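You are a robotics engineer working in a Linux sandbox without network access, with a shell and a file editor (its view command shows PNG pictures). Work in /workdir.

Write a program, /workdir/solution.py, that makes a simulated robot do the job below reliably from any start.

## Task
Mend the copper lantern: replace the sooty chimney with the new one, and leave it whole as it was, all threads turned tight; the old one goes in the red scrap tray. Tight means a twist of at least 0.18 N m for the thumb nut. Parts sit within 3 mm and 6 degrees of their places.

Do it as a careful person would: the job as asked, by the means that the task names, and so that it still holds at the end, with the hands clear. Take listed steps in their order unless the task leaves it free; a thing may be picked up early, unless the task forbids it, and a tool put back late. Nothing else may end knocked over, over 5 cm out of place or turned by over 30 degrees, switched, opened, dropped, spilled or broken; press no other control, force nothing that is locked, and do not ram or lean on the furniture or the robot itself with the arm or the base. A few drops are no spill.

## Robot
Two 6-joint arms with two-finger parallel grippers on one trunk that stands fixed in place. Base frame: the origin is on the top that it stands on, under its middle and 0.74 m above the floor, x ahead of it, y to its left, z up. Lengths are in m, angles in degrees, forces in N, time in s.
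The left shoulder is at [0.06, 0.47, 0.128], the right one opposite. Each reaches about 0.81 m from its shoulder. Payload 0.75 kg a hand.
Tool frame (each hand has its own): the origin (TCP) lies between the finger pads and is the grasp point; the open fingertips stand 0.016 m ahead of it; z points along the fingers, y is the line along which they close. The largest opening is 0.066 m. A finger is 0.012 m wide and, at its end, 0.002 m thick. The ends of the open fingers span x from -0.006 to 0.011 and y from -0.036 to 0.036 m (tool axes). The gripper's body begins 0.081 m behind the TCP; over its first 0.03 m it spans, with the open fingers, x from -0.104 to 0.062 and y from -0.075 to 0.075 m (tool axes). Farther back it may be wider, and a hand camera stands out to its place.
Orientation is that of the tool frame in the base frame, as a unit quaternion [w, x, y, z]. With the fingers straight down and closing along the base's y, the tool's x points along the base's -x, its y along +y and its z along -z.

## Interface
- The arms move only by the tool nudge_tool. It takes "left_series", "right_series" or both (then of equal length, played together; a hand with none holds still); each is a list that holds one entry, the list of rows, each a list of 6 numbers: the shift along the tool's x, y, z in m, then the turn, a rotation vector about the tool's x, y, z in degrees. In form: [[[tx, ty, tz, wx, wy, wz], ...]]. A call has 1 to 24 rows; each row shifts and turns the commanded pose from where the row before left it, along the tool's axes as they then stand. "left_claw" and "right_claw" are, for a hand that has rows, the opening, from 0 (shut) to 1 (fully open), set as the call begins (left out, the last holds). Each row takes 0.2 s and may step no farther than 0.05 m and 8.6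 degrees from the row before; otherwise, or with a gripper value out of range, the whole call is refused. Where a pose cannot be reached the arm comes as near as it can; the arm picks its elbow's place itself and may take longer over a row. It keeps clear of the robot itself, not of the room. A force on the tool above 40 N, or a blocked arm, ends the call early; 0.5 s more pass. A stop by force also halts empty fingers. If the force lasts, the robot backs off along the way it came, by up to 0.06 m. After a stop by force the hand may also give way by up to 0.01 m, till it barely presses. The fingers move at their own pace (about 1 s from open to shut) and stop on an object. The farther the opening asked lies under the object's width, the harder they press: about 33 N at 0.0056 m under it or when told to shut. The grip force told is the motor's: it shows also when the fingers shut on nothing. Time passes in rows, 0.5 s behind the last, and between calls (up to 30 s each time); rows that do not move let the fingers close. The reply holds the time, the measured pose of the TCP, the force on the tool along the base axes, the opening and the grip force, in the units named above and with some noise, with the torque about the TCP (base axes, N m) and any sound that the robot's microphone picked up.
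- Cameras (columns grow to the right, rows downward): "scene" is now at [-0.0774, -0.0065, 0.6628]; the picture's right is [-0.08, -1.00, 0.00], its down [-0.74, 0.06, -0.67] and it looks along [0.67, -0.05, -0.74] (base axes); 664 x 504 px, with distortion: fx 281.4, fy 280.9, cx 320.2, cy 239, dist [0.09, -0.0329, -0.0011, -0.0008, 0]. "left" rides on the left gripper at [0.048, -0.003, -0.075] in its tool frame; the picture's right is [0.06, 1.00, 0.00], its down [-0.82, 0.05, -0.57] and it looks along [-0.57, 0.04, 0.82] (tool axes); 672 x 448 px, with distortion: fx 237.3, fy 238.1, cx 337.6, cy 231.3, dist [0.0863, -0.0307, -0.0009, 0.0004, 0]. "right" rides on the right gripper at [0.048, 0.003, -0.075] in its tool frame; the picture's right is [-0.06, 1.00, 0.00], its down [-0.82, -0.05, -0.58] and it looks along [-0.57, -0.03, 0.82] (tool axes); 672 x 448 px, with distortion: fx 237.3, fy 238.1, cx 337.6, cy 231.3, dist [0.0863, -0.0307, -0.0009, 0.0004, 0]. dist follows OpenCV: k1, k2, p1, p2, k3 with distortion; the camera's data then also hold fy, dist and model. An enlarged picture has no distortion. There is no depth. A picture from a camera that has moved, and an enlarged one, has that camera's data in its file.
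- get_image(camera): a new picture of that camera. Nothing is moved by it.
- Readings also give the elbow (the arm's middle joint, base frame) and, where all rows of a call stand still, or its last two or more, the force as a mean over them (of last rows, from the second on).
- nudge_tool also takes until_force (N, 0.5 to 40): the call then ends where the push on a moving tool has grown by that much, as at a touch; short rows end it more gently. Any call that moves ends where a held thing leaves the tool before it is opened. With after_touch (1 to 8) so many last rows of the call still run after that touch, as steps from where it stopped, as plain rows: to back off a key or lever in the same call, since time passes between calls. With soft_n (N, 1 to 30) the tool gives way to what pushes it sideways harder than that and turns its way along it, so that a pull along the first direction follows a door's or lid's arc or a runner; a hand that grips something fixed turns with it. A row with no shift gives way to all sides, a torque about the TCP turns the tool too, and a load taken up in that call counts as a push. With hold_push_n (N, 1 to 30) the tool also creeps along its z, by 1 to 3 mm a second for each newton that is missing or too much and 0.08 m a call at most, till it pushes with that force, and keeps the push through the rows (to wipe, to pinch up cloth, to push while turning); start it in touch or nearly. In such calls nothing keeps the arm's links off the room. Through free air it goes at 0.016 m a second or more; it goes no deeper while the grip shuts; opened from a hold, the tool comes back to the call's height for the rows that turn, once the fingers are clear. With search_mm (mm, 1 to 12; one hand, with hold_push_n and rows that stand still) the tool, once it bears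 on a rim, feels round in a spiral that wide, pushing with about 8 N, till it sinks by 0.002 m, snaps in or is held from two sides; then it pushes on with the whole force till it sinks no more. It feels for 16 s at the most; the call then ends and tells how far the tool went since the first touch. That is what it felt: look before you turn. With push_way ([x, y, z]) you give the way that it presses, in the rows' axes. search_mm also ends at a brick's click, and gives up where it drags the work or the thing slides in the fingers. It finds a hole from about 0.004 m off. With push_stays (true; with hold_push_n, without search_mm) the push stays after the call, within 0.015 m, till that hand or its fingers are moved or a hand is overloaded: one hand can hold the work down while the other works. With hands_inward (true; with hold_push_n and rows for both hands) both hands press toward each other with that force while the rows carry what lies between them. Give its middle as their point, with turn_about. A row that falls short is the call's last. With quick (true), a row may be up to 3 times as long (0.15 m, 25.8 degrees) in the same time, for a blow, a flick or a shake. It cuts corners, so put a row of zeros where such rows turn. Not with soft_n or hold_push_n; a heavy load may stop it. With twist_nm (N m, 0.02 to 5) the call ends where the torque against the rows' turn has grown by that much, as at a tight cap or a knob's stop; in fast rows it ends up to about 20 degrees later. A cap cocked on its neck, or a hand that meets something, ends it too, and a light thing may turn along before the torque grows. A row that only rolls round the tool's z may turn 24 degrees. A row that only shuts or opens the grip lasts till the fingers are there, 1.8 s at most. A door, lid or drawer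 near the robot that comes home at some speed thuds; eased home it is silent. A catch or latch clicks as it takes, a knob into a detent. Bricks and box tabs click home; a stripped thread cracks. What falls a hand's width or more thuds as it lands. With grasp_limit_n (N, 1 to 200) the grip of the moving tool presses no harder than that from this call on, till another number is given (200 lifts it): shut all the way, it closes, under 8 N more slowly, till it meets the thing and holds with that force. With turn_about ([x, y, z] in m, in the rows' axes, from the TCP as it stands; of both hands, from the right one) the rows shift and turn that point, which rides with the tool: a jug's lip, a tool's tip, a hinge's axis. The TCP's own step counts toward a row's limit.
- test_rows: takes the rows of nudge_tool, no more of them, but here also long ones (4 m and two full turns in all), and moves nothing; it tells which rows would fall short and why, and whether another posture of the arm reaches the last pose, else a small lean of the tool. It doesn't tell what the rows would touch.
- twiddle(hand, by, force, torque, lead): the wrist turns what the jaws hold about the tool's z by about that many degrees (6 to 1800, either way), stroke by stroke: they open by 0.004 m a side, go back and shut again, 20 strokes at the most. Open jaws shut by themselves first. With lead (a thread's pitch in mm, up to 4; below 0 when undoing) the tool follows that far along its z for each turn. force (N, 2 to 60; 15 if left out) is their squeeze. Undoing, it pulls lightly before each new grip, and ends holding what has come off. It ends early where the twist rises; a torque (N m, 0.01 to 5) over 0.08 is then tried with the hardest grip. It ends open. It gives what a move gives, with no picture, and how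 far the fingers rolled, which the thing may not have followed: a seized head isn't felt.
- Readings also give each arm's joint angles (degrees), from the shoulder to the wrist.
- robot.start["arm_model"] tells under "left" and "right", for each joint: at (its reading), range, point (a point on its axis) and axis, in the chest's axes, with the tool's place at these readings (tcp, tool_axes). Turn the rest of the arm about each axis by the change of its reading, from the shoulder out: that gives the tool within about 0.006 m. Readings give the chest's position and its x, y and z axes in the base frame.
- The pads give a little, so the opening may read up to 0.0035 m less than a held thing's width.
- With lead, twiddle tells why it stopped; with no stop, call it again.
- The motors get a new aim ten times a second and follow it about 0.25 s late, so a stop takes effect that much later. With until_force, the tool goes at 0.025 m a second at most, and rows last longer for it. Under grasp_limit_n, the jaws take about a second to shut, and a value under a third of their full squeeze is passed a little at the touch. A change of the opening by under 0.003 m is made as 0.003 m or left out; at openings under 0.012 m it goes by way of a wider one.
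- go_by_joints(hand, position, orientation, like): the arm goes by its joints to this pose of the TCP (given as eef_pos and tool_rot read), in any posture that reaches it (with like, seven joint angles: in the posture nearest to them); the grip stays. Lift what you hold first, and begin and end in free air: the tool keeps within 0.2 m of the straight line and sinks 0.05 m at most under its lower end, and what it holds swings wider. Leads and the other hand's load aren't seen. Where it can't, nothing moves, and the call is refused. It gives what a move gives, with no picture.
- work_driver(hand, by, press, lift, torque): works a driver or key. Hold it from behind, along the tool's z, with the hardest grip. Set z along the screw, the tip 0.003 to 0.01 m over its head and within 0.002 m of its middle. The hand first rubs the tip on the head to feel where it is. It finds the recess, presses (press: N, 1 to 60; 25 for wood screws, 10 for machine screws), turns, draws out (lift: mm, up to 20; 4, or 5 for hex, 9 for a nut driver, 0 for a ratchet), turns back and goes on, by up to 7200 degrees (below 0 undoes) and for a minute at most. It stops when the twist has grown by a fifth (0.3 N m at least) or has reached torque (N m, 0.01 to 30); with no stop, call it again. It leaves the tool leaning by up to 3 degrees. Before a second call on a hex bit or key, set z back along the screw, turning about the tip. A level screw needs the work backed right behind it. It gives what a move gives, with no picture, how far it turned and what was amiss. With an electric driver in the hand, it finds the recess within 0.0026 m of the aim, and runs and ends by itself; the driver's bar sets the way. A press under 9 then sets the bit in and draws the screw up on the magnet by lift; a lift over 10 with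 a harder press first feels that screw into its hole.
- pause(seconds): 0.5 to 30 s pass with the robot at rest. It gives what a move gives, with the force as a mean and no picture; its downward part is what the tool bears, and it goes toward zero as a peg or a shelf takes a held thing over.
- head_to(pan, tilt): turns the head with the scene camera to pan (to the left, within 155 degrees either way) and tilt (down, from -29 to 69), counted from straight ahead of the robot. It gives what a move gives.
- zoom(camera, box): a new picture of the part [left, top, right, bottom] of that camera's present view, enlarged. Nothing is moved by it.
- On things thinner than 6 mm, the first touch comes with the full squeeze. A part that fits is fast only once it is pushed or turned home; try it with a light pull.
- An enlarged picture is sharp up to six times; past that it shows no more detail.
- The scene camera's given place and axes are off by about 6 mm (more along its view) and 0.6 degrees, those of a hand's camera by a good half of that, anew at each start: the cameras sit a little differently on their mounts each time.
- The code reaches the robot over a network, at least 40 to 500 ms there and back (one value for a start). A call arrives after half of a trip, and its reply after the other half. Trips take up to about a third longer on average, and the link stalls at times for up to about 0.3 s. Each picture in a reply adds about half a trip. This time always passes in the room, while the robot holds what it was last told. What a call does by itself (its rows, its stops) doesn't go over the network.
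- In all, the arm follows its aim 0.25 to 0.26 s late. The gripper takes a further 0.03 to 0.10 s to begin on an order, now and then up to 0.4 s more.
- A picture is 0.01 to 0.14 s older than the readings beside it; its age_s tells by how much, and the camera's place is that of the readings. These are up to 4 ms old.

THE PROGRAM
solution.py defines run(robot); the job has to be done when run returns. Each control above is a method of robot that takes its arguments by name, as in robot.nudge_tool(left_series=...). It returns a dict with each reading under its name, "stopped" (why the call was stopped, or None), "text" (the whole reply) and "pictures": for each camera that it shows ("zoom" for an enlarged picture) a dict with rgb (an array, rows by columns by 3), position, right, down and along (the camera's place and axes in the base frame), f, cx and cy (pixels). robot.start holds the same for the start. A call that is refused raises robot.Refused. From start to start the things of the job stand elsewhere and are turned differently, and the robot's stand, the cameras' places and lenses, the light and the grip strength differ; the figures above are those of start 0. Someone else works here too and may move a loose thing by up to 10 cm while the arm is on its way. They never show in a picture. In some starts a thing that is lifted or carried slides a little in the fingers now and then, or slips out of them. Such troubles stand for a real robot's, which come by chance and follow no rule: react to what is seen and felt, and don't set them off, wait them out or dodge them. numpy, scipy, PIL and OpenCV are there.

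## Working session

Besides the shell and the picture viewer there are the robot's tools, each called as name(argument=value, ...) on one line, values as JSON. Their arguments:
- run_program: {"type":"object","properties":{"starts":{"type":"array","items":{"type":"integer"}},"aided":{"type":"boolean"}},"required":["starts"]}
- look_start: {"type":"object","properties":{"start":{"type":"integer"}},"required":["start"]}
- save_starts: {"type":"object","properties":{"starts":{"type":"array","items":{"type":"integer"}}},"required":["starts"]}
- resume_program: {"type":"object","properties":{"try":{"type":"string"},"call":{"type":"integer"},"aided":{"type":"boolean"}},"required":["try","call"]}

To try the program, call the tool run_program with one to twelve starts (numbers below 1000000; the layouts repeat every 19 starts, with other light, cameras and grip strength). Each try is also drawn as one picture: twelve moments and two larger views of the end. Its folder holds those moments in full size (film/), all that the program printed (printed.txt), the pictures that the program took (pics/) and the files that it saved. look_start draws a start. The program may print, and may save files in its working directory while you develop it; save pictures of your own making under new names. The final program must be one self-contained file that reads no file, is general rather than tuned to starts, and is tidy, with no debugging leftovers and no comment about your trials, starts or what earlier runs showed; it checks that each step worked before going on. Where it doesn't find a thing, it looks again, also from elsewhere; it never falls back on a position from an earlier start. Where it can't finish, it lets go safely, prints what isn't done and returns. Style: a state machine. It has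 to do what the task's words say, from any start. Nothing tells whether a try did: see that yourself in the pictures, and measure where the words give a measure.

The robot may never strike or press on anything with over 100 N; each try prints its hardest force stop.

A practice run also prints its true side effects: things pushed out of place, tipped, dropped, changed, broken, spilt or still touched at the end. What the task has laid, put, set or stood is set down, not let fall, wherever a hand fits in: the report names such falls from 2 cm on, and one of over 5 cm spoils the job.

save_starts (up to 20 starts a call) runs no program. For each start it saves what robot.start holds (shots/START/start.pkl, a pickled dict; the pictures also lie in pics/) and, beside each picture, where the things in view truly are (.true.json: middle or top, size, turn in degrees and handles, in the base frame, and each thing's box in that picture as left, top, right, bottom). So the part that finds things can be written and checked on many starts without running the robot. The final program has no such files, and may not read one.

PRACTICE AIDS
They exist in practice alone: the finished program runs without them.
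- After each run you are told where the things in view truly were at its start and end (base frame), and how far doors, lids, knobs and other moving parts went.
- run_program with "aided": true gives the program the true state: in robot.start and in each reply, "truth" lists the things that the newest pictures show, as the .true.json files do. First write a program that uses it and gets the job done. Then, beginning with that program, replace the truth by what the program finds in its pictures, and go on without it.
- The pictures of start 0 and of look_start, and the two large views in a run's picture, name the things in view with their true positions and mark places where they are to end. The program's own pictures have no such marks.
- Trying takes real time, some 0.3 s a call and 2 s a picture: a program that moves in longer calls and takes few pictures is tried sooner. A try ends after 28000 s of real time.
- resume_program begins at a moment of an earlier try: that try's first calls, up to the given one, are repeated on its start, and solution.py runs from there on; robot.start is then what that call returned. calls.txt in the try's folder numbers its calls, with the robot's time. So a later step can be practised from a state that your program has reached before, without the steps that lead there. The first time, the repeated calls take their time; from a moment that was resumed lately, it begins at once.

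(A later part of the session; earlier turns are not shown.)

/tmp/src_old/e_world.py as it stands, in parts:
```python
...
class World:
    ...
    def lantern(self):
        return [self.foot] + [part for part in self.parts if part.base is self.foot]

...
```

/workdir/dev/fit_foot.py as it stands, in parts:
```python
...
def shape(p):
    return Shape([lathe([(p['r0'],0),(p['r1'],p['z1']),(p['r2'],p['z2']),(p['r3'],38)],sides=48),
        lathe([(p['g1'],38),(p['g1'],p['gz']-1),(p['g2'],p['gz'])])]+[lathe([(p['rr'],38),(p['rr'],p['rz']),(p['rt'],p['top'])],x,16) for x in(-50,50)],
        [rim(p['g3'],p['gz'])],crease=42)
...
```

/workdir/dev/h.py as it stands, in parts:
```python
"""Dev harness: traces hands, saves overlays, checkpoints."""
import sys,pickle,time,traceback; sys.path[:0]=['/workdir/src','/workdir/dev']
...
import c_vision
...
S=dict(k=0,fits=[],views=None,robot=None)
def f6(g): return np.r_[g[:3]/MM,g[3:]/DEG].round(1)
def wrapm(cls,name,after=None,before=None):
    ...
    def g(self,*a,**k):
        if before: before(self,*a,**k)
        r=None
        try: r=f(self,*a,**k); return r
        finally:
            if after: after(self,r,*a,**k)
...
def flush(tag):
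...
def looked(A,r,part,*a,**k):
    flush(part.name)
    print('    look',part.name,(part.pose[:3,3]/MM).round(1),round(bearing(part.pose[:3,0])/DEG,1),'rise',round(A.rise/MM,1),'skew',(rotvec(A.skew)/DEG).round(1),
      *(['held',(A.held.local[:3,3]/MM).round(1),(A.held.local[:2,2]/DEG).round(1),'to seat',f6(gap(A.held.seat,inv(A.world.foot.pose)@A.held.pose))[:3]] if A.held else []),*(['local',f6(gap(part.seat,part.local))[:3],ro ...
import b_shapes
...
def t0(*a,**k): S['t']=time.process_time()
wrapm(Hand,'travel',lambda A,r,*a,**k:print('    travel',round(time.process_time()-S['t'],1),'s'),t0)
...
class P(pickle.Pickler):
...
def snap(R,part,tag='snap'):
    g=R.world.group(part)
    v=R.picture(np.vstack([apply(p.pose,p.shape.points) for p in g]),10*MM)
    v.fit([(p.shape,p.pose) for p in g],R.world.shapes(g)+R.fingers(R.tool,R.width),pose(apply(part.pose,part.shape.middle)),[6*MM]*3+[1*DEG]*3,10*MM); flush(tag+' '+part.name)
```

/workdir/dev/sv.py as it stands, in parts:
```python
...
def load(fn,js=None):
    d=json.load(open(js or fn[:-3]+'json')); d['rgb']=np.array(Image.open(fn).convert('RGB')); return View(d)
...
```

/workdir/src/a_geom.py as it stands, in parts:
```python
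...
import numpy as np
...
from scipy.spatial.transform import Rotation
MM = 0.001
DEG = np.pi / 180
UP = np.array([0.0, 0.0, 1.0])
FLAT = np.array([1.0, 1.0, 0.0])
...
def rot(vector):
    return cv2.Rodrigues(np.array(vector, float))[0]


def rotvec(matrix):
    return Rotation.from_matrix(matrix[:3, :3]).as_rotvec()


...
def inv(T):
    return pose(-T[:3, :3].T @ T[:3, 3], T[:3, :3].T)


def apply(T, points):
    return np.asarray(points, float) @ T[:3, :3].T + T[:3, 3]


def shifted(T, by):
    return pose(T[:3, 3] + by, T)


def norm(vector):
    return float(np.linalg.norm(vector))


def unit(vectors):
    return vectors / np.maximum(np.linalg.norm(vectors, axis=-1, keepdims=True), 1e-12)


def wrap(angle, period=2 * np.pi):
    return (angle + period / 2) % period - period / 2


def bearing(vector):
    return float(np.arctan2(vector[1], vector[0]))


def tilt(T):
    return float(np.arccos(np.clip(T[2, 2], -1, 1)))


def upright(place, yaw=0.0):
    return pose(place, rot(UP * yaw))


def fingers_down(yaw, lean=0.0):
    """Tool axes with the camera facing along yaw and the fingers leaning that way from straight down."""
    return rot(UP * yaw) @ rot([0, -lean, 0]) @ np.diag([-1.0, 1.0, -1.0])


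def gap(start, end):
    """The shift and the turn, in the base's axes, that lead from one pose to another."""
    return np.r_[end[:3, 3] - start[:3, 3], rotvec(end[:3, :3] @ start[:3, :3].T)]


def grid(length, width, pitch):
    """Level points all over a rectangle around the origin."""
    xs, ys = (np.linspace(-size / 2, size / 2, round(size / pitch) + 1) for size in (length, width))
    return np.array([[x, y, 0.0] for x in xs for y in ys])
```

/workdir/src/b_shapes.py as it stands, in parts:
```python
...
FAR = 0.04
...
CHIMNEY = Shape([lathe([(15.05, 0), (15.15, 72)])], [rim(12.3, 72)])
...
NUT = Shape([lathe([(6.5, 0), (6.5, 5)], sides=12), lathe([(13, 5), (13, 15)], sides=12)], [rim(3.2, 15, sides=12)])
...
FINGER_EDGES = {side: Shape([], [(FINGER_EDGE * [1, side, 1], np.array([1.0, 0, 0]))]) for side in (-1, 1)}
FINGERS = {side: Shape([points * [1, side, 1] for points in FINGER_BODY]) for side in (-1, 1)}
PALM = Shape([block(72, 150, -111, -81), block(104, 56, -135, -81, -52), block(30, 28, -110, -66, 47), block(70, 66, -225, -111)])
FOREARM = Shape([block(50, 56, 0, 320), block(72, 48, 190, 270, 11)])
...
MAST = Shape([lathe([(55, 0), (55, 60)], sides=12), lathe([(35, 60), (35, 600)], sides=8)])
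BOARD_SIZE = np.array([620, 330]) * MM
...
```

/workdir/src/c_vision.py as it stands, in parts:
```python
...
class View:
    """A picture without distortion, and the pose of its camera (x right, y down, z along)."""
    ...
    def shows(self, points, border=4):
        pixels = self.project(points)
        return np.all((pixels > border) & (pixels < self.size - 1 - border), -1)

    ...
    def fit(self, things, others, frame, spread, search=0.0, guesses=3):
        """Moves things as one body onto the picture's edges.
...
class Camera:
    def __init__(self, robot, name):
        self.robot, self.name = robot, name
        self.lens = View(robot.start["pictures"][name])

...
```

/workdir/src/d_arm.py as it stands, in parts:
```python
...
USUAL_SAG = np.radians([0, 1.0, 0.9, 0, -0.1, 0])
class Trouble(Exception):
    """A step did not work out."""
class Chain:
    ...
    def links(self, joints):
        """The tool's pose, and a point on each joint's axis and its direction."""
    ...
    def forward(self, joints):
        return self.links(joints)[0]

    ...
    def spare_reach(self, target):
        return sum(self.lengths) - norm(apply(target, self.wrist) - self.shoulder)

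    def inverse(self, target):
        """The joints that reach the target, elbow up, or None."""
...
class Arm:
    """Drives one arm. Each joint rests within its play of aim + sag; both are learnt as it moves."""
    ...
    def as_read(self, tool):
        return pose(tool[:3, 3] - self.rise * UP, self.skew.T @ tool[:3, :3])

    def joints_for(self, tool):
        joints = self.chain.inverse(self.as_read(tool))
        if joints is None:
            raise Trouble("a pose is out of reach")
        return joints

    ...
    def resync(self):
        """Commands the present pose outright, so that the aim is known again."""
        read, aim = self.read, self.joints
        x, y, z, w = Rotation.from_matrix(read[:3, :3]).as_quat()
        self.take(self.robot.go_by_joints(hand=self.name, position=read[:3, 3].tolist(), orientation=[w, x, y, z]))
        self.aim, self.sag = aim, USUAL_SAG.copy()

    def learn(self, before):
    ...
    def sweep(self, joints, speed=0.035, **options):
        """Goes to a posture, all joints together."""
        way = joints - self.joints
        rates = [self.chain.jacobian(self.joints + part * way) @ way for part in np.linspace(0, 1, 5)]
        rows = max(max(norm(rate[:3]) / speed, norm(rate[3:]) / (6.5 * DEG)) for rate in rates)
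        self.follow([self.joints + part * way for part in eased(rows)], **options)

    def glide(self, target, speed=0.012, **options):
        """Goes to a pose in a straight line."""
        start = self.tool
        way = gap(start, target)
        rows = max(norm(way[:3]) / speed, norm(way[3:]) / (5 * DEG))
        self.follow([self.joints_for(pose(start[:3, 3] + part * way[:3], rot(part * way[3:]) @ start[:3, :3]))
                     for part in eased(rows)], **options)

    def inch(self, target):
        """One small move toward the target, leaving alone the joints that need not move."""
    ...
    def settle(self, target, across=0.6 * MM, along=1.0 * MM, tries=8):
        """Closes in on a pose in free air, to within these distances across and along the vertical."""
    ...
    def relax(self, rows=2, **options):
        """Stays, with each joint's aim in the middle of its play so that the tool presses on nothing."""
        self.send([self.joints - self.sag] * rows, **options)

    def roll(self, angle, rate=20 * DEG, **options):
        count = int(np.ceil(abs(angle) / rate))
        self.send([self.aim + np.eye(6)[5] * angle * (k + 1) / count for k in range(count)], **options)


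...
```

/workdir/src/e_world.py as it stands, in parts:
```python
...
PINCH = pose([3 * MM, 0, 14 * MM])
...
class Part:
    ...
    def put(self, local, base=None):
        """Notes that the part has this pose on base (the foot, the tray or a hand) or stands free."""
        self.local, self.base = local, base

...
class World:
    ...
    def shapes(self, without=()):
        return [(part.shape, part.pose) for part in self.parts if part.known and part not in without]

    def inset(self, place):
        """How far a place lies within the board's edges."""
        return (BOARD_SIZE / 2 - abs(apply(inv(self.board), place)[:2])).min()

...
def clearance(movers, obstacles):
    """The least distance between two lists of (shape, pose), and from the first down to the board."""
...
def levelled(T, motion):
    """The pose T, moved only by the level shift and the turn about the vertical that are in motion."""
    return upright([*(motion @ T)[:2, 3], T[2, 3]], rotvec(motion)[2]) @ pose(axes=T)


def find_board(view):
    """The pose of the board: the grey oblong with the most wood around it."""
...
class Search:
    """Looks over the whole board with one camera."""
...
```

```bash
cd /workdir; cat > src/f_hand.py <<'EOF'
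from e_world import *
# ----------------------------------------------------------------------------
# A hand: it looks, finds its way, picks, places and turns nuts
# ----------------------------------------------------------------------------

PITCH = 1 * MM
THREAD = 6 * MM
STROKE = 300 * DEG
SNUG, TIGHT = 0.07, 0.25


class Hand(Arm):
    known = True

    def __init__(self, robot, name, world):
        super().__init__(robot, name)
        self.world, self.held, self.other = world, None, None
        self.camera = Camera(robot, name)
        self.given = self.mount = inv(self.read) @ self.camera.lens.pose

    @property
    def pose(self):
        return self.tool

    # Looking

    def fingers(self, tool, width, shapes=FINGERS):
        return [(shapes[side], tool @ pose([0, side * width / 2, 0])) for side in (-1, 1)]

    def picture(self, points, margin):
        self.camera.lens.pose = self.tool @ self.mount
        view = self.camera.picture(points, margin)
        self.given, view.pose = inv(self.read) @ view.pose, self.tool @ self.mount
        return view

    def calibrate(self):
        """Finds where the camera sits on the hand from the fingertips in its picture."""
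        edges = self.fingers(self.tool, self.width, FINGER_EDGES)
        view = self.picture(np.vstack([apply(T, shape.points) for shape, T in edges]), 8 * MM)
        view.pose = self.tool @ self.given
        motion, share = view.fit(edges, [], self.tool, [4 * MM] * 3 + [0.3 * DEG] * 3, search=10 * MM)
        self.mount = inv(self.tool) @ inv(motion) @ view.pose
        return share

    def look(self, part, search=4 * MM):
        """Measures a standing part, the lantern if it stands in that, and what the hand holds."""
        world = self.world
        base = world.foot if part.base is world.foot else part
        group = world.group(base)
        view = self.picture(np.vstack([p.points for p in group + [self.held] if p]), search + 4 * MM)
        if self.held:
            self.fit_held(view)
        group = [p for p in group if p.shape is not CHIMNEY or world.cowl not in group]
        self.fit_group(view, group, search, (-3 * DEG, 0, 3 * DEG) if search > 6 * MM and not base.round else (0,))
        share = self.fit_group(view, [p for p in group if p is base or not (p.round or p is part)], 2 * MM, (0,))
        if part is not base and share > 0.45:
            T, share = self.fit_part(view, part, part.pose, [2 * MM] * 3 + [0.5 * DEG, 0.5 * DEG, 3 * DEG], 5 * MM)
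            part.put(inv(base.pose) @ T, base)
        if share < 0.45:
            raise Trouble(f"the {part.name} is not where it was")

    def fit_group(self, view, group, search, turns):
        """Fits parts as one body, trying several turns. Gives the share of their edges that were found."""
        others = self.world.shapes(without=group) + self.fingers(self.tool, self.width)
        tilt_by = (0.7 * DEG + search * 1.5) * (1 if group[0] is self.world.foot else 0.3)
        spread = [search, search, 1.5 * MM + search / 6, tilt_by, tilt_by, 1 * DEG + search * 4]
        frame = pose(np.mean([apply(p.pose, p.shape.middle) for p in group], 0))
        fits = []
        for turn in (0, 10 * DEG, 20 * DEG) if group[0].shape is NUT else turns:
            guess = frame @ upright([0, 0, 0], turn) @ inv(frame)
            motion, share = view.fit([(p.shape, guess @ p.pose) for p in group], others, frame, spread, search)
            fits.append((motion @ guess, share))
        motion, share = max(fits, key=lambda fit: fit[1])
        if share >= 0.4:
            self.adopt(group[0], motion)
            view.pose = self.tool @ self.mount
        return share

    def adopt(self, part, motion):
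        """As the part stands level at a known height, the rest of its fitted motion is the hand's error."""
        level = levelled(part.pose, motion)
        tool = level @ inv(motion @ part.pose) @ self.tool
        part.put(shifted(level, (self.tool[:3, 3] - tool[:3, 3]) * FLAT))
        self.rise, self.skew = tool[2, 3] - self.read[2, 3], tool[:3, :3] @ self.read[:3, :3].T

    def fit_part(self, view, part, frame, spread, search):
        """Fits one part alone; a nut is tried at several turns. Gives its pose and the share of edges found."""
        others = self.world.shapes(without=[part]) + self.fingers(self.tool, self.width)
        fits = []
        for turn in (0, 10, 20) if part.shape is NUT else (0,):
            guess = part.pose @ upright([0, 0, 0], turn * DEG)
            motion, share = view.fit([(part.shape, guess)], others, frame, spread, search)
            fits.append((motion @ guess, share))
        return max(fits, key=lambda fit: fit[1])

    def fit_held(self, view):
        part = self.held
        spread = [2 * MM, 0.5 * MM, 2 * MM, 1 * DEG, 3 * DEG, (5 if part.shape is NUT else 1) * DEG]
        T, share = self.fit_part(view, part, self.tool @ PINCH, spread, 6 * MM)
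        if share > 0.4:
            part.put(inv(self.tool) @ T, self)

    # Finding its way

    def outward(self, place):
        return bearing(place[:3, 3] - self.chain.shoulder)

    def body(self, joints, width):
        read, points, axes = self.chain.links(joints)
        tool = pose(read[:3, 3] + self.rise * UP, self.skew @ read[:3, :3])
        along = unit(points[4] - points[2])
        forearm = pose(points[2], np.array([np.cross(axes[4], along), axes[4], along]).T)
        return [(PALM, tool), (FOREARM, forearm)] + self.fingers(tool, width)

    def obstacles(self, part):
        """All that is in the way of the hand while it handles that part."""
        things = self.world.shapes(self.world.group(part) if part else ())
        return things + [(MAST, np.eye(4))] + self.other.body(self.other.joints, self.other.width)

    def room(self, joints, obstacles, width):
        body = self.body(joints, width)
        if self.held:
            body.append((self.held.shape, body[0][1] @ self.held.local))
        return clearance(body, obstacles)

    def travel(self, target, opening=None):
        """Goes to a pose by a way that keeps clear of everything known."""
        start, end, obstacles = self.joints, self.joints_for(target), self.obstacles(self.held)
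        width = max(self.width, opening or 0)
        levers = np.array([0.5, 0.5, 0.35, 0.2, 0.2, 0.08])
        rooms = [self.room(joints, obstacles, width) for joints in (start, end)]
        if rooms[1] < 2 * MM:
            raise Trouble("there is no room for the hand")

        def clear(a, b, wanted):
            length, gone = norm(levers * (b - a)), 0.0
            while gone < length:
                joints = a + (b - a) * gone / length
                needed = min([wanted] + [room - 1.5 * MM + 0.08 * norm(levers * (joints - tip))
                                         for room, tip in zip(rooms, (start, end))])
                room = self.room(joints, obstacles, width)
                if room < needed:
                    return False
                gone += max(room - needed, 6 * MM)
            return True

        def stops(tool, joints):
            """The posture itself and others above and beside it."""
            out = unit((tool[:3, 3] - self.chain.shoulder) * FLAT)
            side = np.cross(UP, out)
            found = [joints]
            for up in (0.01, 0.04, 0.08, 0.13, 0.19, 0.25):
                for back, left in ((0, 0), (0.05, 0), (0.13, 0), (0.02, 0.06), (0.02, -0.06), (0.04, 0.13), (0.04, -0.13)):
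                    place = tool[:3, 3] + up * UP - back * out + left * side
                    tries = (self.chain.inverse(pose(place, rot(-side * lean * DEG) @ tool[:3, :3])) for lean in (0, 12, 25))
                    found += [joints for joints in tries if joints is not None][:1]
            return found

        for wanted in (25 * MM, 14 * MM, 7 * MM):
            route = [end] if clear(start, end, wanted) else None
            if route is None:
                firsts = [joints for joints in stops(self.read, start) if clear(start, joints, wanted)]
                lasts = [joints for joints in stops(self.as_read(target), end) if clear(end, joints, wanted)]
                routes = sorted(([a, b, end] for a in firsts for b in lasts),
                                key=lambda r: sum(norm(levers * (q - p)) for p, q in zip([start] + r, r)))
                route = next((r for r in routes[::max(1, len(routes) // 80)] if clear(r[0], r[1], wanted)), None)
            if route:
                for last, joints in zip([start] + route, route):
                    if joints is not last:
                        self.sweep(joints, opening=opening)
                return
        raise Trouble("there is no clear way")

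    def stance(self, part, place, lean, lift):
        """The cost and the yaw of the best way to grip, with that lean, a part that is at place."""
        obstacles = self.obstacles(part)
        options = []
        for yaw in np.arange(0, 360, 10 if part.round and tilt(place) < 0.5 else 180) * DEG:
            tool = place @ part.grasp(yaw, lean)
            tools = [shifted(tool, 6 * MM * UP), shifted(tool, (lift + 14 * MM) * UP), self.hover(part, tool)]
            spare = min(self.chain.spare_reach(self.as_read(T)) for T in tools)
            turn = abs(wrap(bearing(np.cross(tool[:3, 1], UP)) - self.outward(place)))
            if spare > 18 * MM and turn < 160 * DEG:
                options.append((0.2 * turn + 0.04 / spare, yaw, tools))
        best = (np.inf, 0.0)
        for cost, yaw, tools in sorted(options, key=lambda option: option[0]):
            if cost > best[0]:
                break
            room = FAR
            for joints in (self.chain.inverse(self.as_read(T)) for T in tools):
                if room > 4 * MM:
                    room = 0 if joints is None else min(room, clearance(self.body(joints, part.opening), obstacles))
            if room > 4 * MM:
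                best = min(best, (cost + max(0.0, 0.03 / room - 1.5), yaw))
        return best

    def hover(self, part, tool, above=15 * MM):
        """The pose behind a grasp in which the fingertips stand that far above the part."""
        return tool @ pose([0, 0, -max(part.shape.top - part.grip, 8 * MM) - 2 * MM - above])

    # Picking and placing

    def creep(self, target, step=2.5 * MM, firm=3.5 * MM):
        """Inches up or down the vertical through the target. True if it got there, False if something bears."""
        way = np.sign(target[2, 3] - self.tool[2, 3])
        ahead = 0.0
        for _ in range(60):
            before, height = self.joints, self.tool[2, 3]
            left = way * (target[2, 3] - height)
            if left < 0.8 * MM:
                return True
            asked = ahead + min(step if ahead == 0 else step / 2, left)
            self.inch(pose([*target[:2, 3], height + way * asked], target))
            ahead = asked - way * (self.tool[2, 3] - height)
            if ahead > firm or (way < 0 and ahead > 1.5 * MM and self.force[2] > 9):
                break
            if ahead < 0.5 * asked:
                self.learn(before)
                ahead = 0.0
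        return False

    def shut(self, part, squeeze):
        self.relax(4, opening=0, grasp_limit_n=squeeze)
        if abs(self.width + 0.5 * MM - part.width) > 3 * MM:
            raise Trouble(f"the fingers missed the {part.name}")

    def above_seat(self, part):
        return (inv(self.world.foot.pose @ part.seat) @ part.pose)[2, 3]

    def pick(self, part, yaw, lean):
        def grasp():
            return part.pose @ part.grasp(yaw + first - bearing(part.pose[:3, 1]) * spins, lean)

        spins = part.round and tilt(part.pose) < 0.5
        first = bearing(part.pose[:3, 1]) * spins
        self.travel(self.hover(part, grasp()), part.opening)
        self.look(part, 20 * MM)
        self.settle(self.hover(part, grasp(), 3 * MM), 1.2 * MM, 2 * MM, 4)
        self.look(part)
        self.settle(grasp() @ pose([0, 0, -2 * MM]), 1.5 * MM, 3 * MM, 2)
        self.settle(grasp(), 0.8 * MM, 1 * MM, 3)
        self.shut(part, part.squeeze)
        start, guided = self.tool, part.base is self.world.foot
        height = self.above_seat(part) if guided else part.lift
        part.put(inv(start) @ part.pose, self)
        self.held = part
        if guided:
            self.creep(shifted(start, (part.entry - height + 3 * MM) * UP), 3.5 * MM, 7 * MM)
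            self.look(self.world.foot, 6 * MM)
            if self.above_seat(part) < (height + part.entry) / 2 + 1 * MM:
                self.creep(start)
                self.let_go(shifted(part.seat, height * UP), self.world.foot)
                raise Trouble(f"the {part.name} does not come off")
        self.settle(shifted(start, (part.lift - height + 10 * MM) * UP), 3 * MM, 2.5 * MM, 4)

    def place(self, goal, yaw, base=None):
        """Sets the held part down at goal, a pose on base, with the hand turned by yaw in the goal's frame."""
        part, foot = self.held, self.world.foot

        def tool(height):
            grasp = inv(part.local)
            spin = yaw - bearing(np.cross(grasp[:3, 1], UP))
            spin -= 0 if part.round else wrap(spin, np.pi)
            return shifted((base.pose if base else np.eye(4)) @ goal @ upright([0, 0, 0], spin) @ grasp, height * UP)

        if part is foot:
            self.glide(tool(10 * MM))
        else:
            self.travel(tool((part.lift if base else 0) + (30 if base and part.shape is NUT else 14) * MM))
        if base is foot:
            self.look(self.world.yoke if part.shape is NUT else foot, 15 * MM)
            self.insert(tool)
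            self.let_go(upright((inv(foot.pose) @ part.pose)[:3, 3] * FLAT + goal[2, 3] * UP + THREAD * (part.shape is NUT) * UP), foot)
            return
        if base:
            self.look(base, 25 * MM)
            self.settle(tool(part.lift + 6 * MM), 2 * MM, 4 * MM, 3)
            self.glide(tool(10 * MM))
        else:
            self.fit_held(self.picture(part.points, 10 * MM))
        if self.creep(tool(-12 * MM), firm=(9 if part is foot else 3.5) * MM) or self.tool[2, 3] > tool(8 * MM)[2, 3]:
            raise Trouble(f"the {part.name} does not touch down where it should")
        stands = (inv(base.pose) if base else np.eye(4)) @ part.pose
        self.let_go(upright([*stands[:2, 3], goal[2, 3]], bearing(stands[:3, 0])), base)

    def insert(self, tool):
        """Lowers the held part into its seat, feeling around if it meets the rim; tool(height) is the pose for that."""
        part, foot = self.held, self.world.foot
        rest = THREAD if part.shape is NUT else 0.0
        if part.lift > part.entry:
            self.settle(tool(part.lift + 4 * MM), 1.2 * MM, 3 * MM, 4)
        self.settle(tool(part.entry + 7 * MM), 1.2 * MM, 2.5 * MM, 4)
        for attempt in range(9):
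            aside = rot(UP * 2.4 * attempt)[:, 0] * 0.7 * MM * np.sqrt(max(attempt - 1, 0))
            self.look(foot)
            self.creep(shifted(tool(part.entry + 3 * MM), aside), 1.5 * MM)
            self.look(foot)
            self.creep(shifted(tool(part.entry - 2 * MM), aside), 1.5 * MM)
            self.creep(shifted(tool(rest - 4 * MM), aside))
            self.look(foot)
            if self.above_seat(part) < rest + 2.5 * MM:
                return
            self.creep(tool(part.entry + 5 * MM), 3.5 * MM, 7 * MM)
        raise Trouble(f"the {part.name} does not go into its place")

    def let_go(self, local, base):
        """Opens the fingers, notes where the held part now stands, and backs away from it."""
        part = self.held
        self.relax()
        self.relax(opening=part.opening)
        self.held = None
        part.put(local, base)
        self.glide(self.hover(part, self.tool))

    # Turning nuts

    def at_nut(self, nut, turn=0.0, firm=False):
        """The pose for gripping a nut on its rod: on the wrist's axis for long strokes, mid-pad for firm ones."""
        tool = pose(nut.pose[:3, 3] + nut.grip * UP, fingers_down(self.outward(nut.pose) + turn)) @ inv(PINCH)
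        return tool if firm else tool @ pose([PINCH[0, 3], 0, -1 * MM])

    def visit(self, nut):
        self.travel(self.hover(nut, self.at_nut(nut)), nut.opening)
        self.look(nut, 15 * MM)
        self.settle(self.hover(nut, self.at_nut(nut), 0), 1.5 * MM, 2 * MM, 3)
        self.look(nut)

    def grip_nut(self, nut, turn, squeeze, firm=False):
        """Rolls the open fingers round the nut to that turn, centres them on it by sight and shuts them."""
        self.roll(self.joints_for(self.at_nut(nut, turn))[5] - self.joints[5])
        T, share = self.fit_part(self.picture(nut.points, 12 * MM), nut, nut.pose, [3 * MM, 3 * MM, 0, 0, 0, 5 * DEG], 7 * MM)
        if share < 0.4:
            raise Trouble("the thumb nut is not between the fingers")
        foot = self.world.foot
        foot.put(shifted(foot.pose, (T - nut.pose)[:3, 3] * FLAT))
        self.settle(self.at_nut(nut, turn, firm), 0.8 * MM, 1.2 * MM, 4)
        self.shut(nut, squeeze)

    def turn_nut(self, nut, angle, firm=False):
        """Turns the gripped nut clockwise by angle. Gives the twist against that, with the wrist's friction."""
        if firm:
            start, count = self.chain.forward(self.aim) @ PINCH, int(np.ceil(abs(angle) / (7 * DEG)))
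            self.send([self.chain.inverse(start @ upright([0, 0, 0], angle * (k + 1) / count) @ inv(PINCH)) for k in range(count)])
        else:
            self.roll(angle)
        height = np.clip(self.above_seat(nut) - PITCH * angle / (2 * np.pi), 0, THREAD)
        nut.put(shifted(nut.seat, height * UP), nut.base)
        return np.sign(angle) * self.torque[2]

    def unscrew(self, nut):
        """Turns a nut up to the end of its thread."""
        self.visit(nut)
        height = self.above_seat(nut)
        if height < 2 * MM:
            height = 0.0
            self.grip_nut(nut, -30 * DEG, 60, firm=True)
            self.turn_nut(nut, -60 * DEG, firm=True)
            self.relax(opening=nut.opening)
        for _ in range(max(2, int(np.ceil((THREAD + 0.6 * PITCH - height) / PITCH * 2 * np.pi / STROKE)))):
            self.grip_nut(nut, -STROKE / 2, 12)
            self.turn_nut(nut, -STROKE)
            self.relax(opening=nut.opening)
        self.leave(nut)

    def run_down(self, nut):
        """Turns a nut down its thread with a light grip until it bears."""
        self.visit(nut)
        twists = []
        for _ in range(11):
            self.grip_nut(nut, STROKE / 2, 12)
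            self.inch(shifted(self.tool, -0.7 * MM * UP))
            for _ in range(8):
                twists.append(self.turn_nut(nut, STROKE / 8))
                if twists[-1] > min(np.median(twists), 0.15) + SNUG:
                    self.relax(opening=nut.opening)
                    self.leave(nut)
                    return
            self.relax(opening=nut.opening)
        self.leave(nut)
        raise Trouble("the thumb nut does not take on its thread")

    def leave(self, nut):
        self.glide(self.hover(nut, self.tool))
        self.roll(self.joints_for(self.at_nut(nut))[5] - self.joints[5])
        self.look(nut, 8 * MM)
EOF
cat > src/g_job.py <<'EOF'
from f_hand import *
# ----------------------------------------------------------------------------
# The job
# ----------------------------------------------------------------------------

class State(Enum):
    PREPARE = auto()
    SURVEY = auto()
    DRAW_NEAR = auto()
    TAKE_OFF = auto()
    SCRAP = auto()
    PUT_ON = auto()
    TIGHTEN = auto()
    PUT_BACK = auto()
    CHECK = auto()
    RECOVER = auto()
    GIVE_UP = auto()
    END = auto()


class Job:
    def __init__(self, robot):
        self.robot, self.world = robot, World()
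        self.head = Camera(robot, "scene")
        self.hand, other = (Hand(robot, name, self.world) for name in ("right", "left"))
        self.hand.other, other.other = other, self.hand
        self.home = None
        self.snug, self.tight = set(), set()

    def park(self, hand):
        hand.travel(pose(hand.chain.shoulder * FLAT + [0.22, 0, 0.36], fingers_down(0)))

    def prepare(self):
        """Takes both arms out of the head's view, finds the board and readies the arm that is nearer to it."""
        hands = self.hand, self.hand.other
        for hand in hands:
            self.park(hand)
        self.robot.head_to(pan=0, tilt=55)
        self.head.lens = View(self.robot.get_image(camera="scene")["pictures"]["scene"])
        self.world.board = find_board(self.head.lens)
        self.hand = min(hands, key=lambda hand: norm(hand.chain.shoulder - self.world.board[:3, 3]))
        self.hand.resync()
        self.hand.calibrate()
        return State.SURVEY

    def survey(self):
        world, hand = self.world, self.hand
        self.park(hand)
        loose = [part for part in world.parts if part.base is None]
        for part in loose:
            part.put(None)
        search = Search(world, self.head)
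        missing = [part for part in loose if not search.find(part)]
        if missing:
            raise Trouble(f"the {missing[0].name} is nowhere to be seen")
        self.inspect(loose)
        if self.home is None:
            self.home = world.foot.pose

    def inspect(self, loose):
        """Looks at the lantern from above, and corrects the places that the head saw by what that shows."""
        hand, foot = self.hand, self.world.foot
        seen = foot.pose
        way = (seen[:3, 3] - hand.chain.shoulder) * FLAT
        hand.travel(pose(seen[:3, 3] + 0.235 * UP - unit(way) * max(0.0, norm(way) - 0.47), fingers_down(bearing(way))))
        hand.look(foot, 30 * MM)
        hand.look(foot)
        for part in loose:
            if part is not foot:
                part.put(shifted(part.pose, (foot.pose - seen)[:3, 3]))

    def spots(self, part):
        """Free places on the board within easy reach, the best first."""
        world = self.world
        taken = np.vstack([apply(T, shape.points) for shape, T in self.hand.obstacles(part)])
        taken = cKDTree(taken[taken[:, 2] < 0.2, :2])
        places = apply(world.board, grid(*BOARD_SIZE - 2 * (part.shape.radius * (not part.round) * 0.7 + 40 * MM), 15 * MM))
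        room = taken.query(places[:, :2])[0] - np.linalg.norm(part.shape.points[:, :2], axis=1).max()
        reach = np.linalg.norm((places - self.hand.chain.shoulder) * FLAT, axis=1)
        off_lantern = np.linalg.norm((places - world.foot.pose[:3, 3]) * FLAT, axis=1)
        off_mast = np.linalg.norm(places * FLAT, axis=1)
        cost = (abs(reach - 0.37) + 6 * np.maximum(0.06 - room, 0) + 4 * np.maximum(reach - 0.48, 0)
                + 3 * np.maximum(0.17 - off_lantern, 0) + 3 * np.maximum(0.2 - off_mast, 0))
        chosen = []
        for k in np.argsort(cost):
            if room[k] > 20 * MM and all(norm(places[k] - other) > 35 * MM for other in chosen):
                chosen.append(places[k])
        return [upright(place, self.hand.outward(pose(place))) for place in chosen[:12]]

    def move(self, part, goals, base=None, leans=range(0, 66, 5)):
        """Takes a part to the first of these poses on base that one grip allows. False if none does."""
        hand, foot = self.hand, self.world.foot
        if hand.held:
            grasp = inv(part.local)
            picks = [(0.0, float(np.arctan2(-grasp[2, 0], -grasp[2, 2])), None)]
        else:
            picks = []
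            for lean in np.radians(leans):
                if all(3 * lean < cost + 0.3 for cost, _, _ in picks):
                    cost, yaw = hand.stance(part, part.pose, lean, part.lift if part.base else 0)
                    picks.append((cost + 3 * lean, lean, yaw))
        for cost, lean, yaw in sorted(picks)[:3]:
            for goal in goals if cost < np.inf else ():
                there, turn = hand.stance(part, base.pose @ goal if base else goal, lean, part.lift if base else 0)
                if there < (np.inf if base or part is foot else 2.5):
                    if not hand.held:
                        hand.pick(part, yaw, lean)
                    hand.place(goal, turn, base)
                    hand.look(self.world.tray if base is self.world.tray else part, 10 * MM)
                    return True
        return False

    def set_aside(self, part):
        if not self.move(part, self.spots(part)):
            raise Trouble(f"there is no way to set the {part.name} aside")

    def deliver(self, part, goals, base, leans):
        """Moves a part to a pose on base, changing the grip on the board if one grip won't do."""
        for _ in range(2):
            if self.move(part, goals, base, leans):
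                return
            self.set_aside(part)
        raise Trouble(f"the {part.name} cannot be brought to its place")

    def tray_spots(self):
        """Places on the tray's floor, those that the board supports and that are nearest first."""
        tray = self.world.tray.pose

        def cost(place):
            place = apply(tray, place)
            return norm(place - self.hand.chain.shoulder) + 3 * max(0.0, 20 * MM - self.world.inset(place))

        return [pose(place + 4 * MM * UP) for place in sorted(grid(64 * MM, 36 * MM, 25 * MM), key=cost)[:4]]
EOF
sed -i 's/from scipy.spatial import ConvexHull/from scipy.spatial import ConvexHull, cKDTree/' src/a_geom.py
python - <<'EOF'
p='/workdir/dev/h.py'; s=open(p).read()
s=s.replace('from f_hand import *','from g_job import *')
s=s.replace("""print('    travel',round(time.process_time()-S['t'],1),'s',getattr(A,'route',[0,0,[0]])[1],np.array(getattr(A,'route',[0,0,[0]])[2])/MM)""","""print('    travel',round(time.process_time()-S['t'],1),'s')""")
s=s.replace("""for n in('pick','place'): wrapm(Hand,n,lambda A,r,p,*a,n=n,**k:print(n,p.name,'->',r),lambda A,p,*a,n=n,**k:print(n.upper(),p.name,[round(x/DEG) for x in a if np.isscalar(x)]))""",
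"""wrapm(Hand,'pick',None,lambda A,p,y,l:print('PICK',p.name,(p.pose[:3,3]/MM).round(),'yaw',round(wrap(bearing((p.pose@p.grasp(y,0))[:3,0])+np.pi-A.outward(p.pose))/DEG),'lean',round(l/DEG)))
wrapm(Hand,'place',None,lambda A,g,y,b=None:print('PLACE',A.held.name,(g[:3,3]/MM).round(),b and b.name,'yaw',round(wrap(bearing(((b.pose@g) if b else g)[:3,0])+y-A.outward((b.pose@g) if b else g))/DEG)))
for n in('unscrew','run_down','tighten'):
    if hasattr(Hand,n): wrapm(Hand,n,None,lambda A,p,*a,n=n:print(n.upper(),round(p.seat[0,3]/MM)))
wrapm(Search,'find',lambda s,r,p:(flush('find '+p.name),print('FIND',p.name,r,(p.pose[:3,3]/MM).round() if r else '',round(tilt(p.pose)/DEG) if r else '')))
wrapm(Camera,'picture',None,lambda *a:flush('-'))""")
s=s.replace("""      *(['held',(A.held.local[:3,3]/MM).round(1),(A.held.local[:2,2]/DEG).round(1)] if A.held else []))""",
"""      *(['held',(A.held.local[:3,3]/MM).round(1),(A.held.local[:2,2]/DEG).round(1),'to seat',f6(gap(A.held.seat,inv(A.world.foot.pose)@A.held.pose))[:3]] if A.held else []),*(['local',f6(gap(part.seat,part.local))[:3],round(tilt(part.local)/DEG,1)] if part.base is A.world.foot else []))""")
s=s.replace("R.world.lantern() if part is R.world.foot else [part]","R.world.group(part)")
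open(p,'w').write(s)
EOF
cat > dev/mock.py <<'EOF'
"""Kinematic mock: no pictures; the world model is taken as true. Tests planning and control flow."""
import sys,pickle,time; sys.path[:0]=['/workdir/src','/workdir/dev']
import h
from h import *
LAY={0:((.29,-.035),(.417,.212,143),(.379,.052)),1:((.255,-.071),(.481,.014,45),(.392,.112)),3:((.255,-.071),(.416,.033,23),(.232,.058)),4:((.325,0),(.552,.085,45),(.4,.071)),
5:((.255,-.071),(.392,.013,57),(.332,.092)),6:((.255,-.071),(.481,.014,45),(.39,.066)),7:((.255,-.071),(.406,-.004,59),(.311,.081)),8:((.29,-.035),(.413,.151,127),(.18,-.062)),9:((.255,-.071),(.359,.136,8),(.138,-.12)),
10:((.255,-.071),(.481,.014,45),(.416,.104)),11:((.255,-.071),(.481,.014,45),(.348,.106)),12:((.325,0),(.552,.085,45),(.418,.097)),13:((.255,-.071),(.417,.011,114),(.266,.103)),15:((.255,-.071),(.481,.014,45),(.375,.093)),
17:((.255,-.071),(.42,.028,148),(.281,.088)),18:((.255,-.071),(.481,.014,45),(.322,.027))}
class Mock:
    class Refused(Exception): pass
    def __init__(s): s.start=pickle.load(open('/workdir/shots/7/start.pkl','rb')); s.n=0
    def __getattr__(s,n): return lambda **k:dict(s.start,stopped=None,text='')
def send(A,aims,opening=None,**o):
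    P=[A.chain.forward(j) for j in [A.aim]+list(aims)]
    for a,b in zip(P,P[1:]):
        d=inv(a)@b; r=rotvec(d)/DEG
        assert norm(d[:3,3])<.05 and (norm(r)<8.6 or (norm(r[:2])<.05 and abs(r[2])<24)),(d[:3,3],r)
    A.aim=aims[-1]; e=A.aim+USUAL_SAG-A.joints; j=A.joints+np.sign(e)*np.maximum(abs(e)-np.radians([.3,.55,.3,.1,.1,.3]),0); r=A.chain.forward(j); W=A.world; A.robot.n+=1
    if A.held:
        p=A.held; T=r@p.local; z=.01
        if p is not W.foot and norm((inv(W.foot.pose@p.seat)@T)[:2,3])<.004: z=.01+p.seat[2,3]+(THREAD if p.shape is NUT else 0)
        if apply(T,p.shape.points)[:,2].min()<z-.001 and r[2,3]<A.read[2,3]: j,r=A.joints,A.read
    A.joints,A.read=j,r; A.torque=np.zeros(3)
    if opening: A.width=opening
def shut(A,p,f): A.width=p.width
tn=Hand.turn_nut
def turn_nut(A,nut,a,firm=False):
    tn(A,nut,a,firm); A.torque[2]=.5*(A.above_seat(nut)<1e-5); return A.torque[2]
Arm.send=send; Hand.shut=shut; Hand.turn_nut=turn_nut; Arm.resync=Hand.calibrate=Hand.look=Hand.fit_held=Hand.picture=lambda *a,**k:1
Hand.fit_part=lambda A,v,p,*a:(p.pose,1)
import g_job
def job(k):
    f,t,n=LAY[k]; F=upright([*f,.01],45*DEG); g_job.find_board=lambda v:F@pose([0,-.04,0]); J=Job(Mock()); W=J.world
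    T={W.foot:F,W.tray:upright([*t[:2],.01],t[2]*DEG),W.new:upright([*n,.01])}
    class Se:
        def __init__(s,*a): pass
        def find(s,p,*a): p.put(T[p]); return True
    g_job.Search=Se; return J
EOF
cat > /tmp/t.py <<'EOF'
import sys; sys.path[:0]=['/workdir/dev']
from mock import *
for k in LAY:
    J=job(k); W=J.world; H=J.hand; so=sys.stdout; sys.stdout=open('/dev/null','w'); J.prepare(); J.survey(); sys.stdout=so
    for p in W.parts[3:]: p.put(None)
    t=time.time(); f=lambda T,l:' '.join(f'{a}:{c:.1f}/{round(wrap(y+bearing(T[:3,0])-H.outward(T))/DEG)}' for a in range(0,66,5) for c,y in [H.stance(W.new,T,a*DEG,l)] if c<9)[:70]
    print(k,'new',f(W.new.pose,0),'\n   tray',f(W.tray.pose@J.tray_spots()[0],.026),round(time.time()-t,1))
    if k in(0,6): print('  seat',f(W.foot.pose@W.new.seat,.026))
EOF
python /tmp/t.py
```

```text
0 new 40:3.7/61 45:2.2/61 50:1.9/61 55:2.0/61 60:1.9/61 65:1.9/61 
   tray 65:2.3/23 0.6
  seat 0:2.6/13 5:4.2/13 20:4.9/3 35:3.9/73 40:2.6/73 45:1.9/73 50:1.6/73 55:
1 new 30:1.7/0 35:1.0/0 40:0.9/20 45:0.7/20 50:0.7/30 55:0.6/30 60:0.6/30 65 
   tray 15:2.2/-2 20:1.1/-2 25:0.7/-2 30:0.5/-2 35:0.4/-2 40:0.4/-2 45:0.3/-2  0.4
3 new 0:2.2/118 5:1.1/-2 10:0.7/8 15:0.6/18 20:0.5/-12 25:0.4/-12 30:0.4/-12 
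   tray 10:1.5/-2 15:0.9/-2 20:0.7/-12 25:0.7/28 30:0.6/28 35:0.5/28 40:0.5/28 0.8
4 new 55:3.8/62 60:3.0/62 65:2.5/62 
   tray 45:1.4/-2 50:0.9/-2 55:0.7/-2 60:0.6/-2 65:0.5/-2 0.5
5 new 20:1.3/-4 25:0.9/-14 30:1.3/-44 35:1.0/-44 40:0.9/-44 45:0.7/-44 50:0. 
   tray 0:2.9/110 5:1.4/0 10:1.8/-10 15:2.5/90 20:1.7/80 25:1.5/80 30:1.0/70 3 1.3
6 new 20:1.6/2 25:1.0/12 30:0.8/2 35:0.8/32 40:0.7/32 45:0.6/32 50:0.5/32 55 
   tray 15:2.2/-2 20:1.1/-2 25:0.7/-2 30:0.5/-2 35:0.4/-2 40:0.4/-2 45:0.3/-2  0.5
  seat 0:2.3/11 5:4.0/11 20:4.8/1 35:3.8/71 40:2.5/71 45:1.7/71 50:1.5/71 55:
7 new 15:1.4/-5 20:0.8/-5 25:1.2/-45 30:0.9/-45 35:0.8/-45 40:0.7/-45 45:0.6 
   tray 0:1.8/-6 5:1.1/-16 10:1.1/-16 15:1.3/74 20:1.1/64 25:0.9/64 30:0.7/54  1.2
8 new 0:0.5/66 5:0.6/-34 10:0.3/-34 15:0.3/-24 20:0.3/-24 25:0.2/-14 30:0.2/ 
   tray 35:7.0/-2 40:6.1/8 45:3.4/28 50:1.7/38 55:1.3/38 60:1.0/38 65:0.9/38 0.7
9 new 0:0.3/-27 5:0.3/-27 10:0.2/-17 15:0.2/-7 20:0.2/-7 25:0.1/3 30:0.1/3 3 
   tray 25:1.8/3 30:1.0/-7 35:0.8/-7 40:1.0/-37 45:0.8/-37 50:0.7/-37 55:0.6/- 0.6
10 new 35:1.1/2 40:0.9/12 45:0.7/12 50:0.7/22 55:0.6/22 60:0.6/22 65:1.2/-48 
   tray 15:2.2/-2 20:1.1/-2 25:0.7/-2 30:0.5/-2 35:0.4/-2 40:0.4/-2 45:0.3/-2  0.4
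11 new 25:1.3/-3 30:0.9/-13 35:1.1/-13 40:1.2/-43 45:0.9/-43 50:0.8/-43 55:0. 
   tray 15:2.2/-2 20:1.1/-2 25:0.7/-2 30:0.5/-2 35:0.4/-2 40:0.4/-2 45:0.3/-2  0.6
12 new 55:3.5/52 60:2.4/52 65:2.0/52 
   tray 45:1.4/-2 50:0.9/-2 55:0.7/-2 60:0.6/-2 65:0.5/-2 0.4
13 new 15:1.5/0 20:0.9/0 25:0.6/0 30:0.6/-20 35:0.5/-20 40:0.4/-20 45:0.4/-20 
   tray 5:2.0/3 10:1.1/3 15:0.7/-7 20:0.6/13 25:0.5/13 30:0.4/13 35:0.4/13 40: 0.7
15 new 25:1.4/-1 30:1.0/9 35:0.8/9 40:1.0/39 45:0.8/39 50:0.7/39 55:0.7/39 60 
   tray 15:2.2/-2 20:1.1/-2 25:0.7/-2 30:0.5/-2 35:0.4/-2 40:0.4/-2 45:0.3/-2  0.5
17 new 15:1.1/2 20:0.7/2 25:0.8/-28 30:0.6/-28 35:0.5/-28 40:0.5/-28 45:0.4/- 
   tray 15:1.3/1 20:0.8/1 25:1.0/41 30:0.8/41 35:0.7/41 40:0.6/41 45:0.6/41 50 0.9
18 new 5:2.0/28 10:3.8/-22 35:4.1/-82 40:2.6/-82 45:2.0/-82 50:1.7/-82 55:1.7 
   tray 15:2.2/-2 20:1.1/-2 25:0.7/-2 30:0.5/-2 35:0.4/-2 40:0.4/-2 45:0.3/-2  1.1
```

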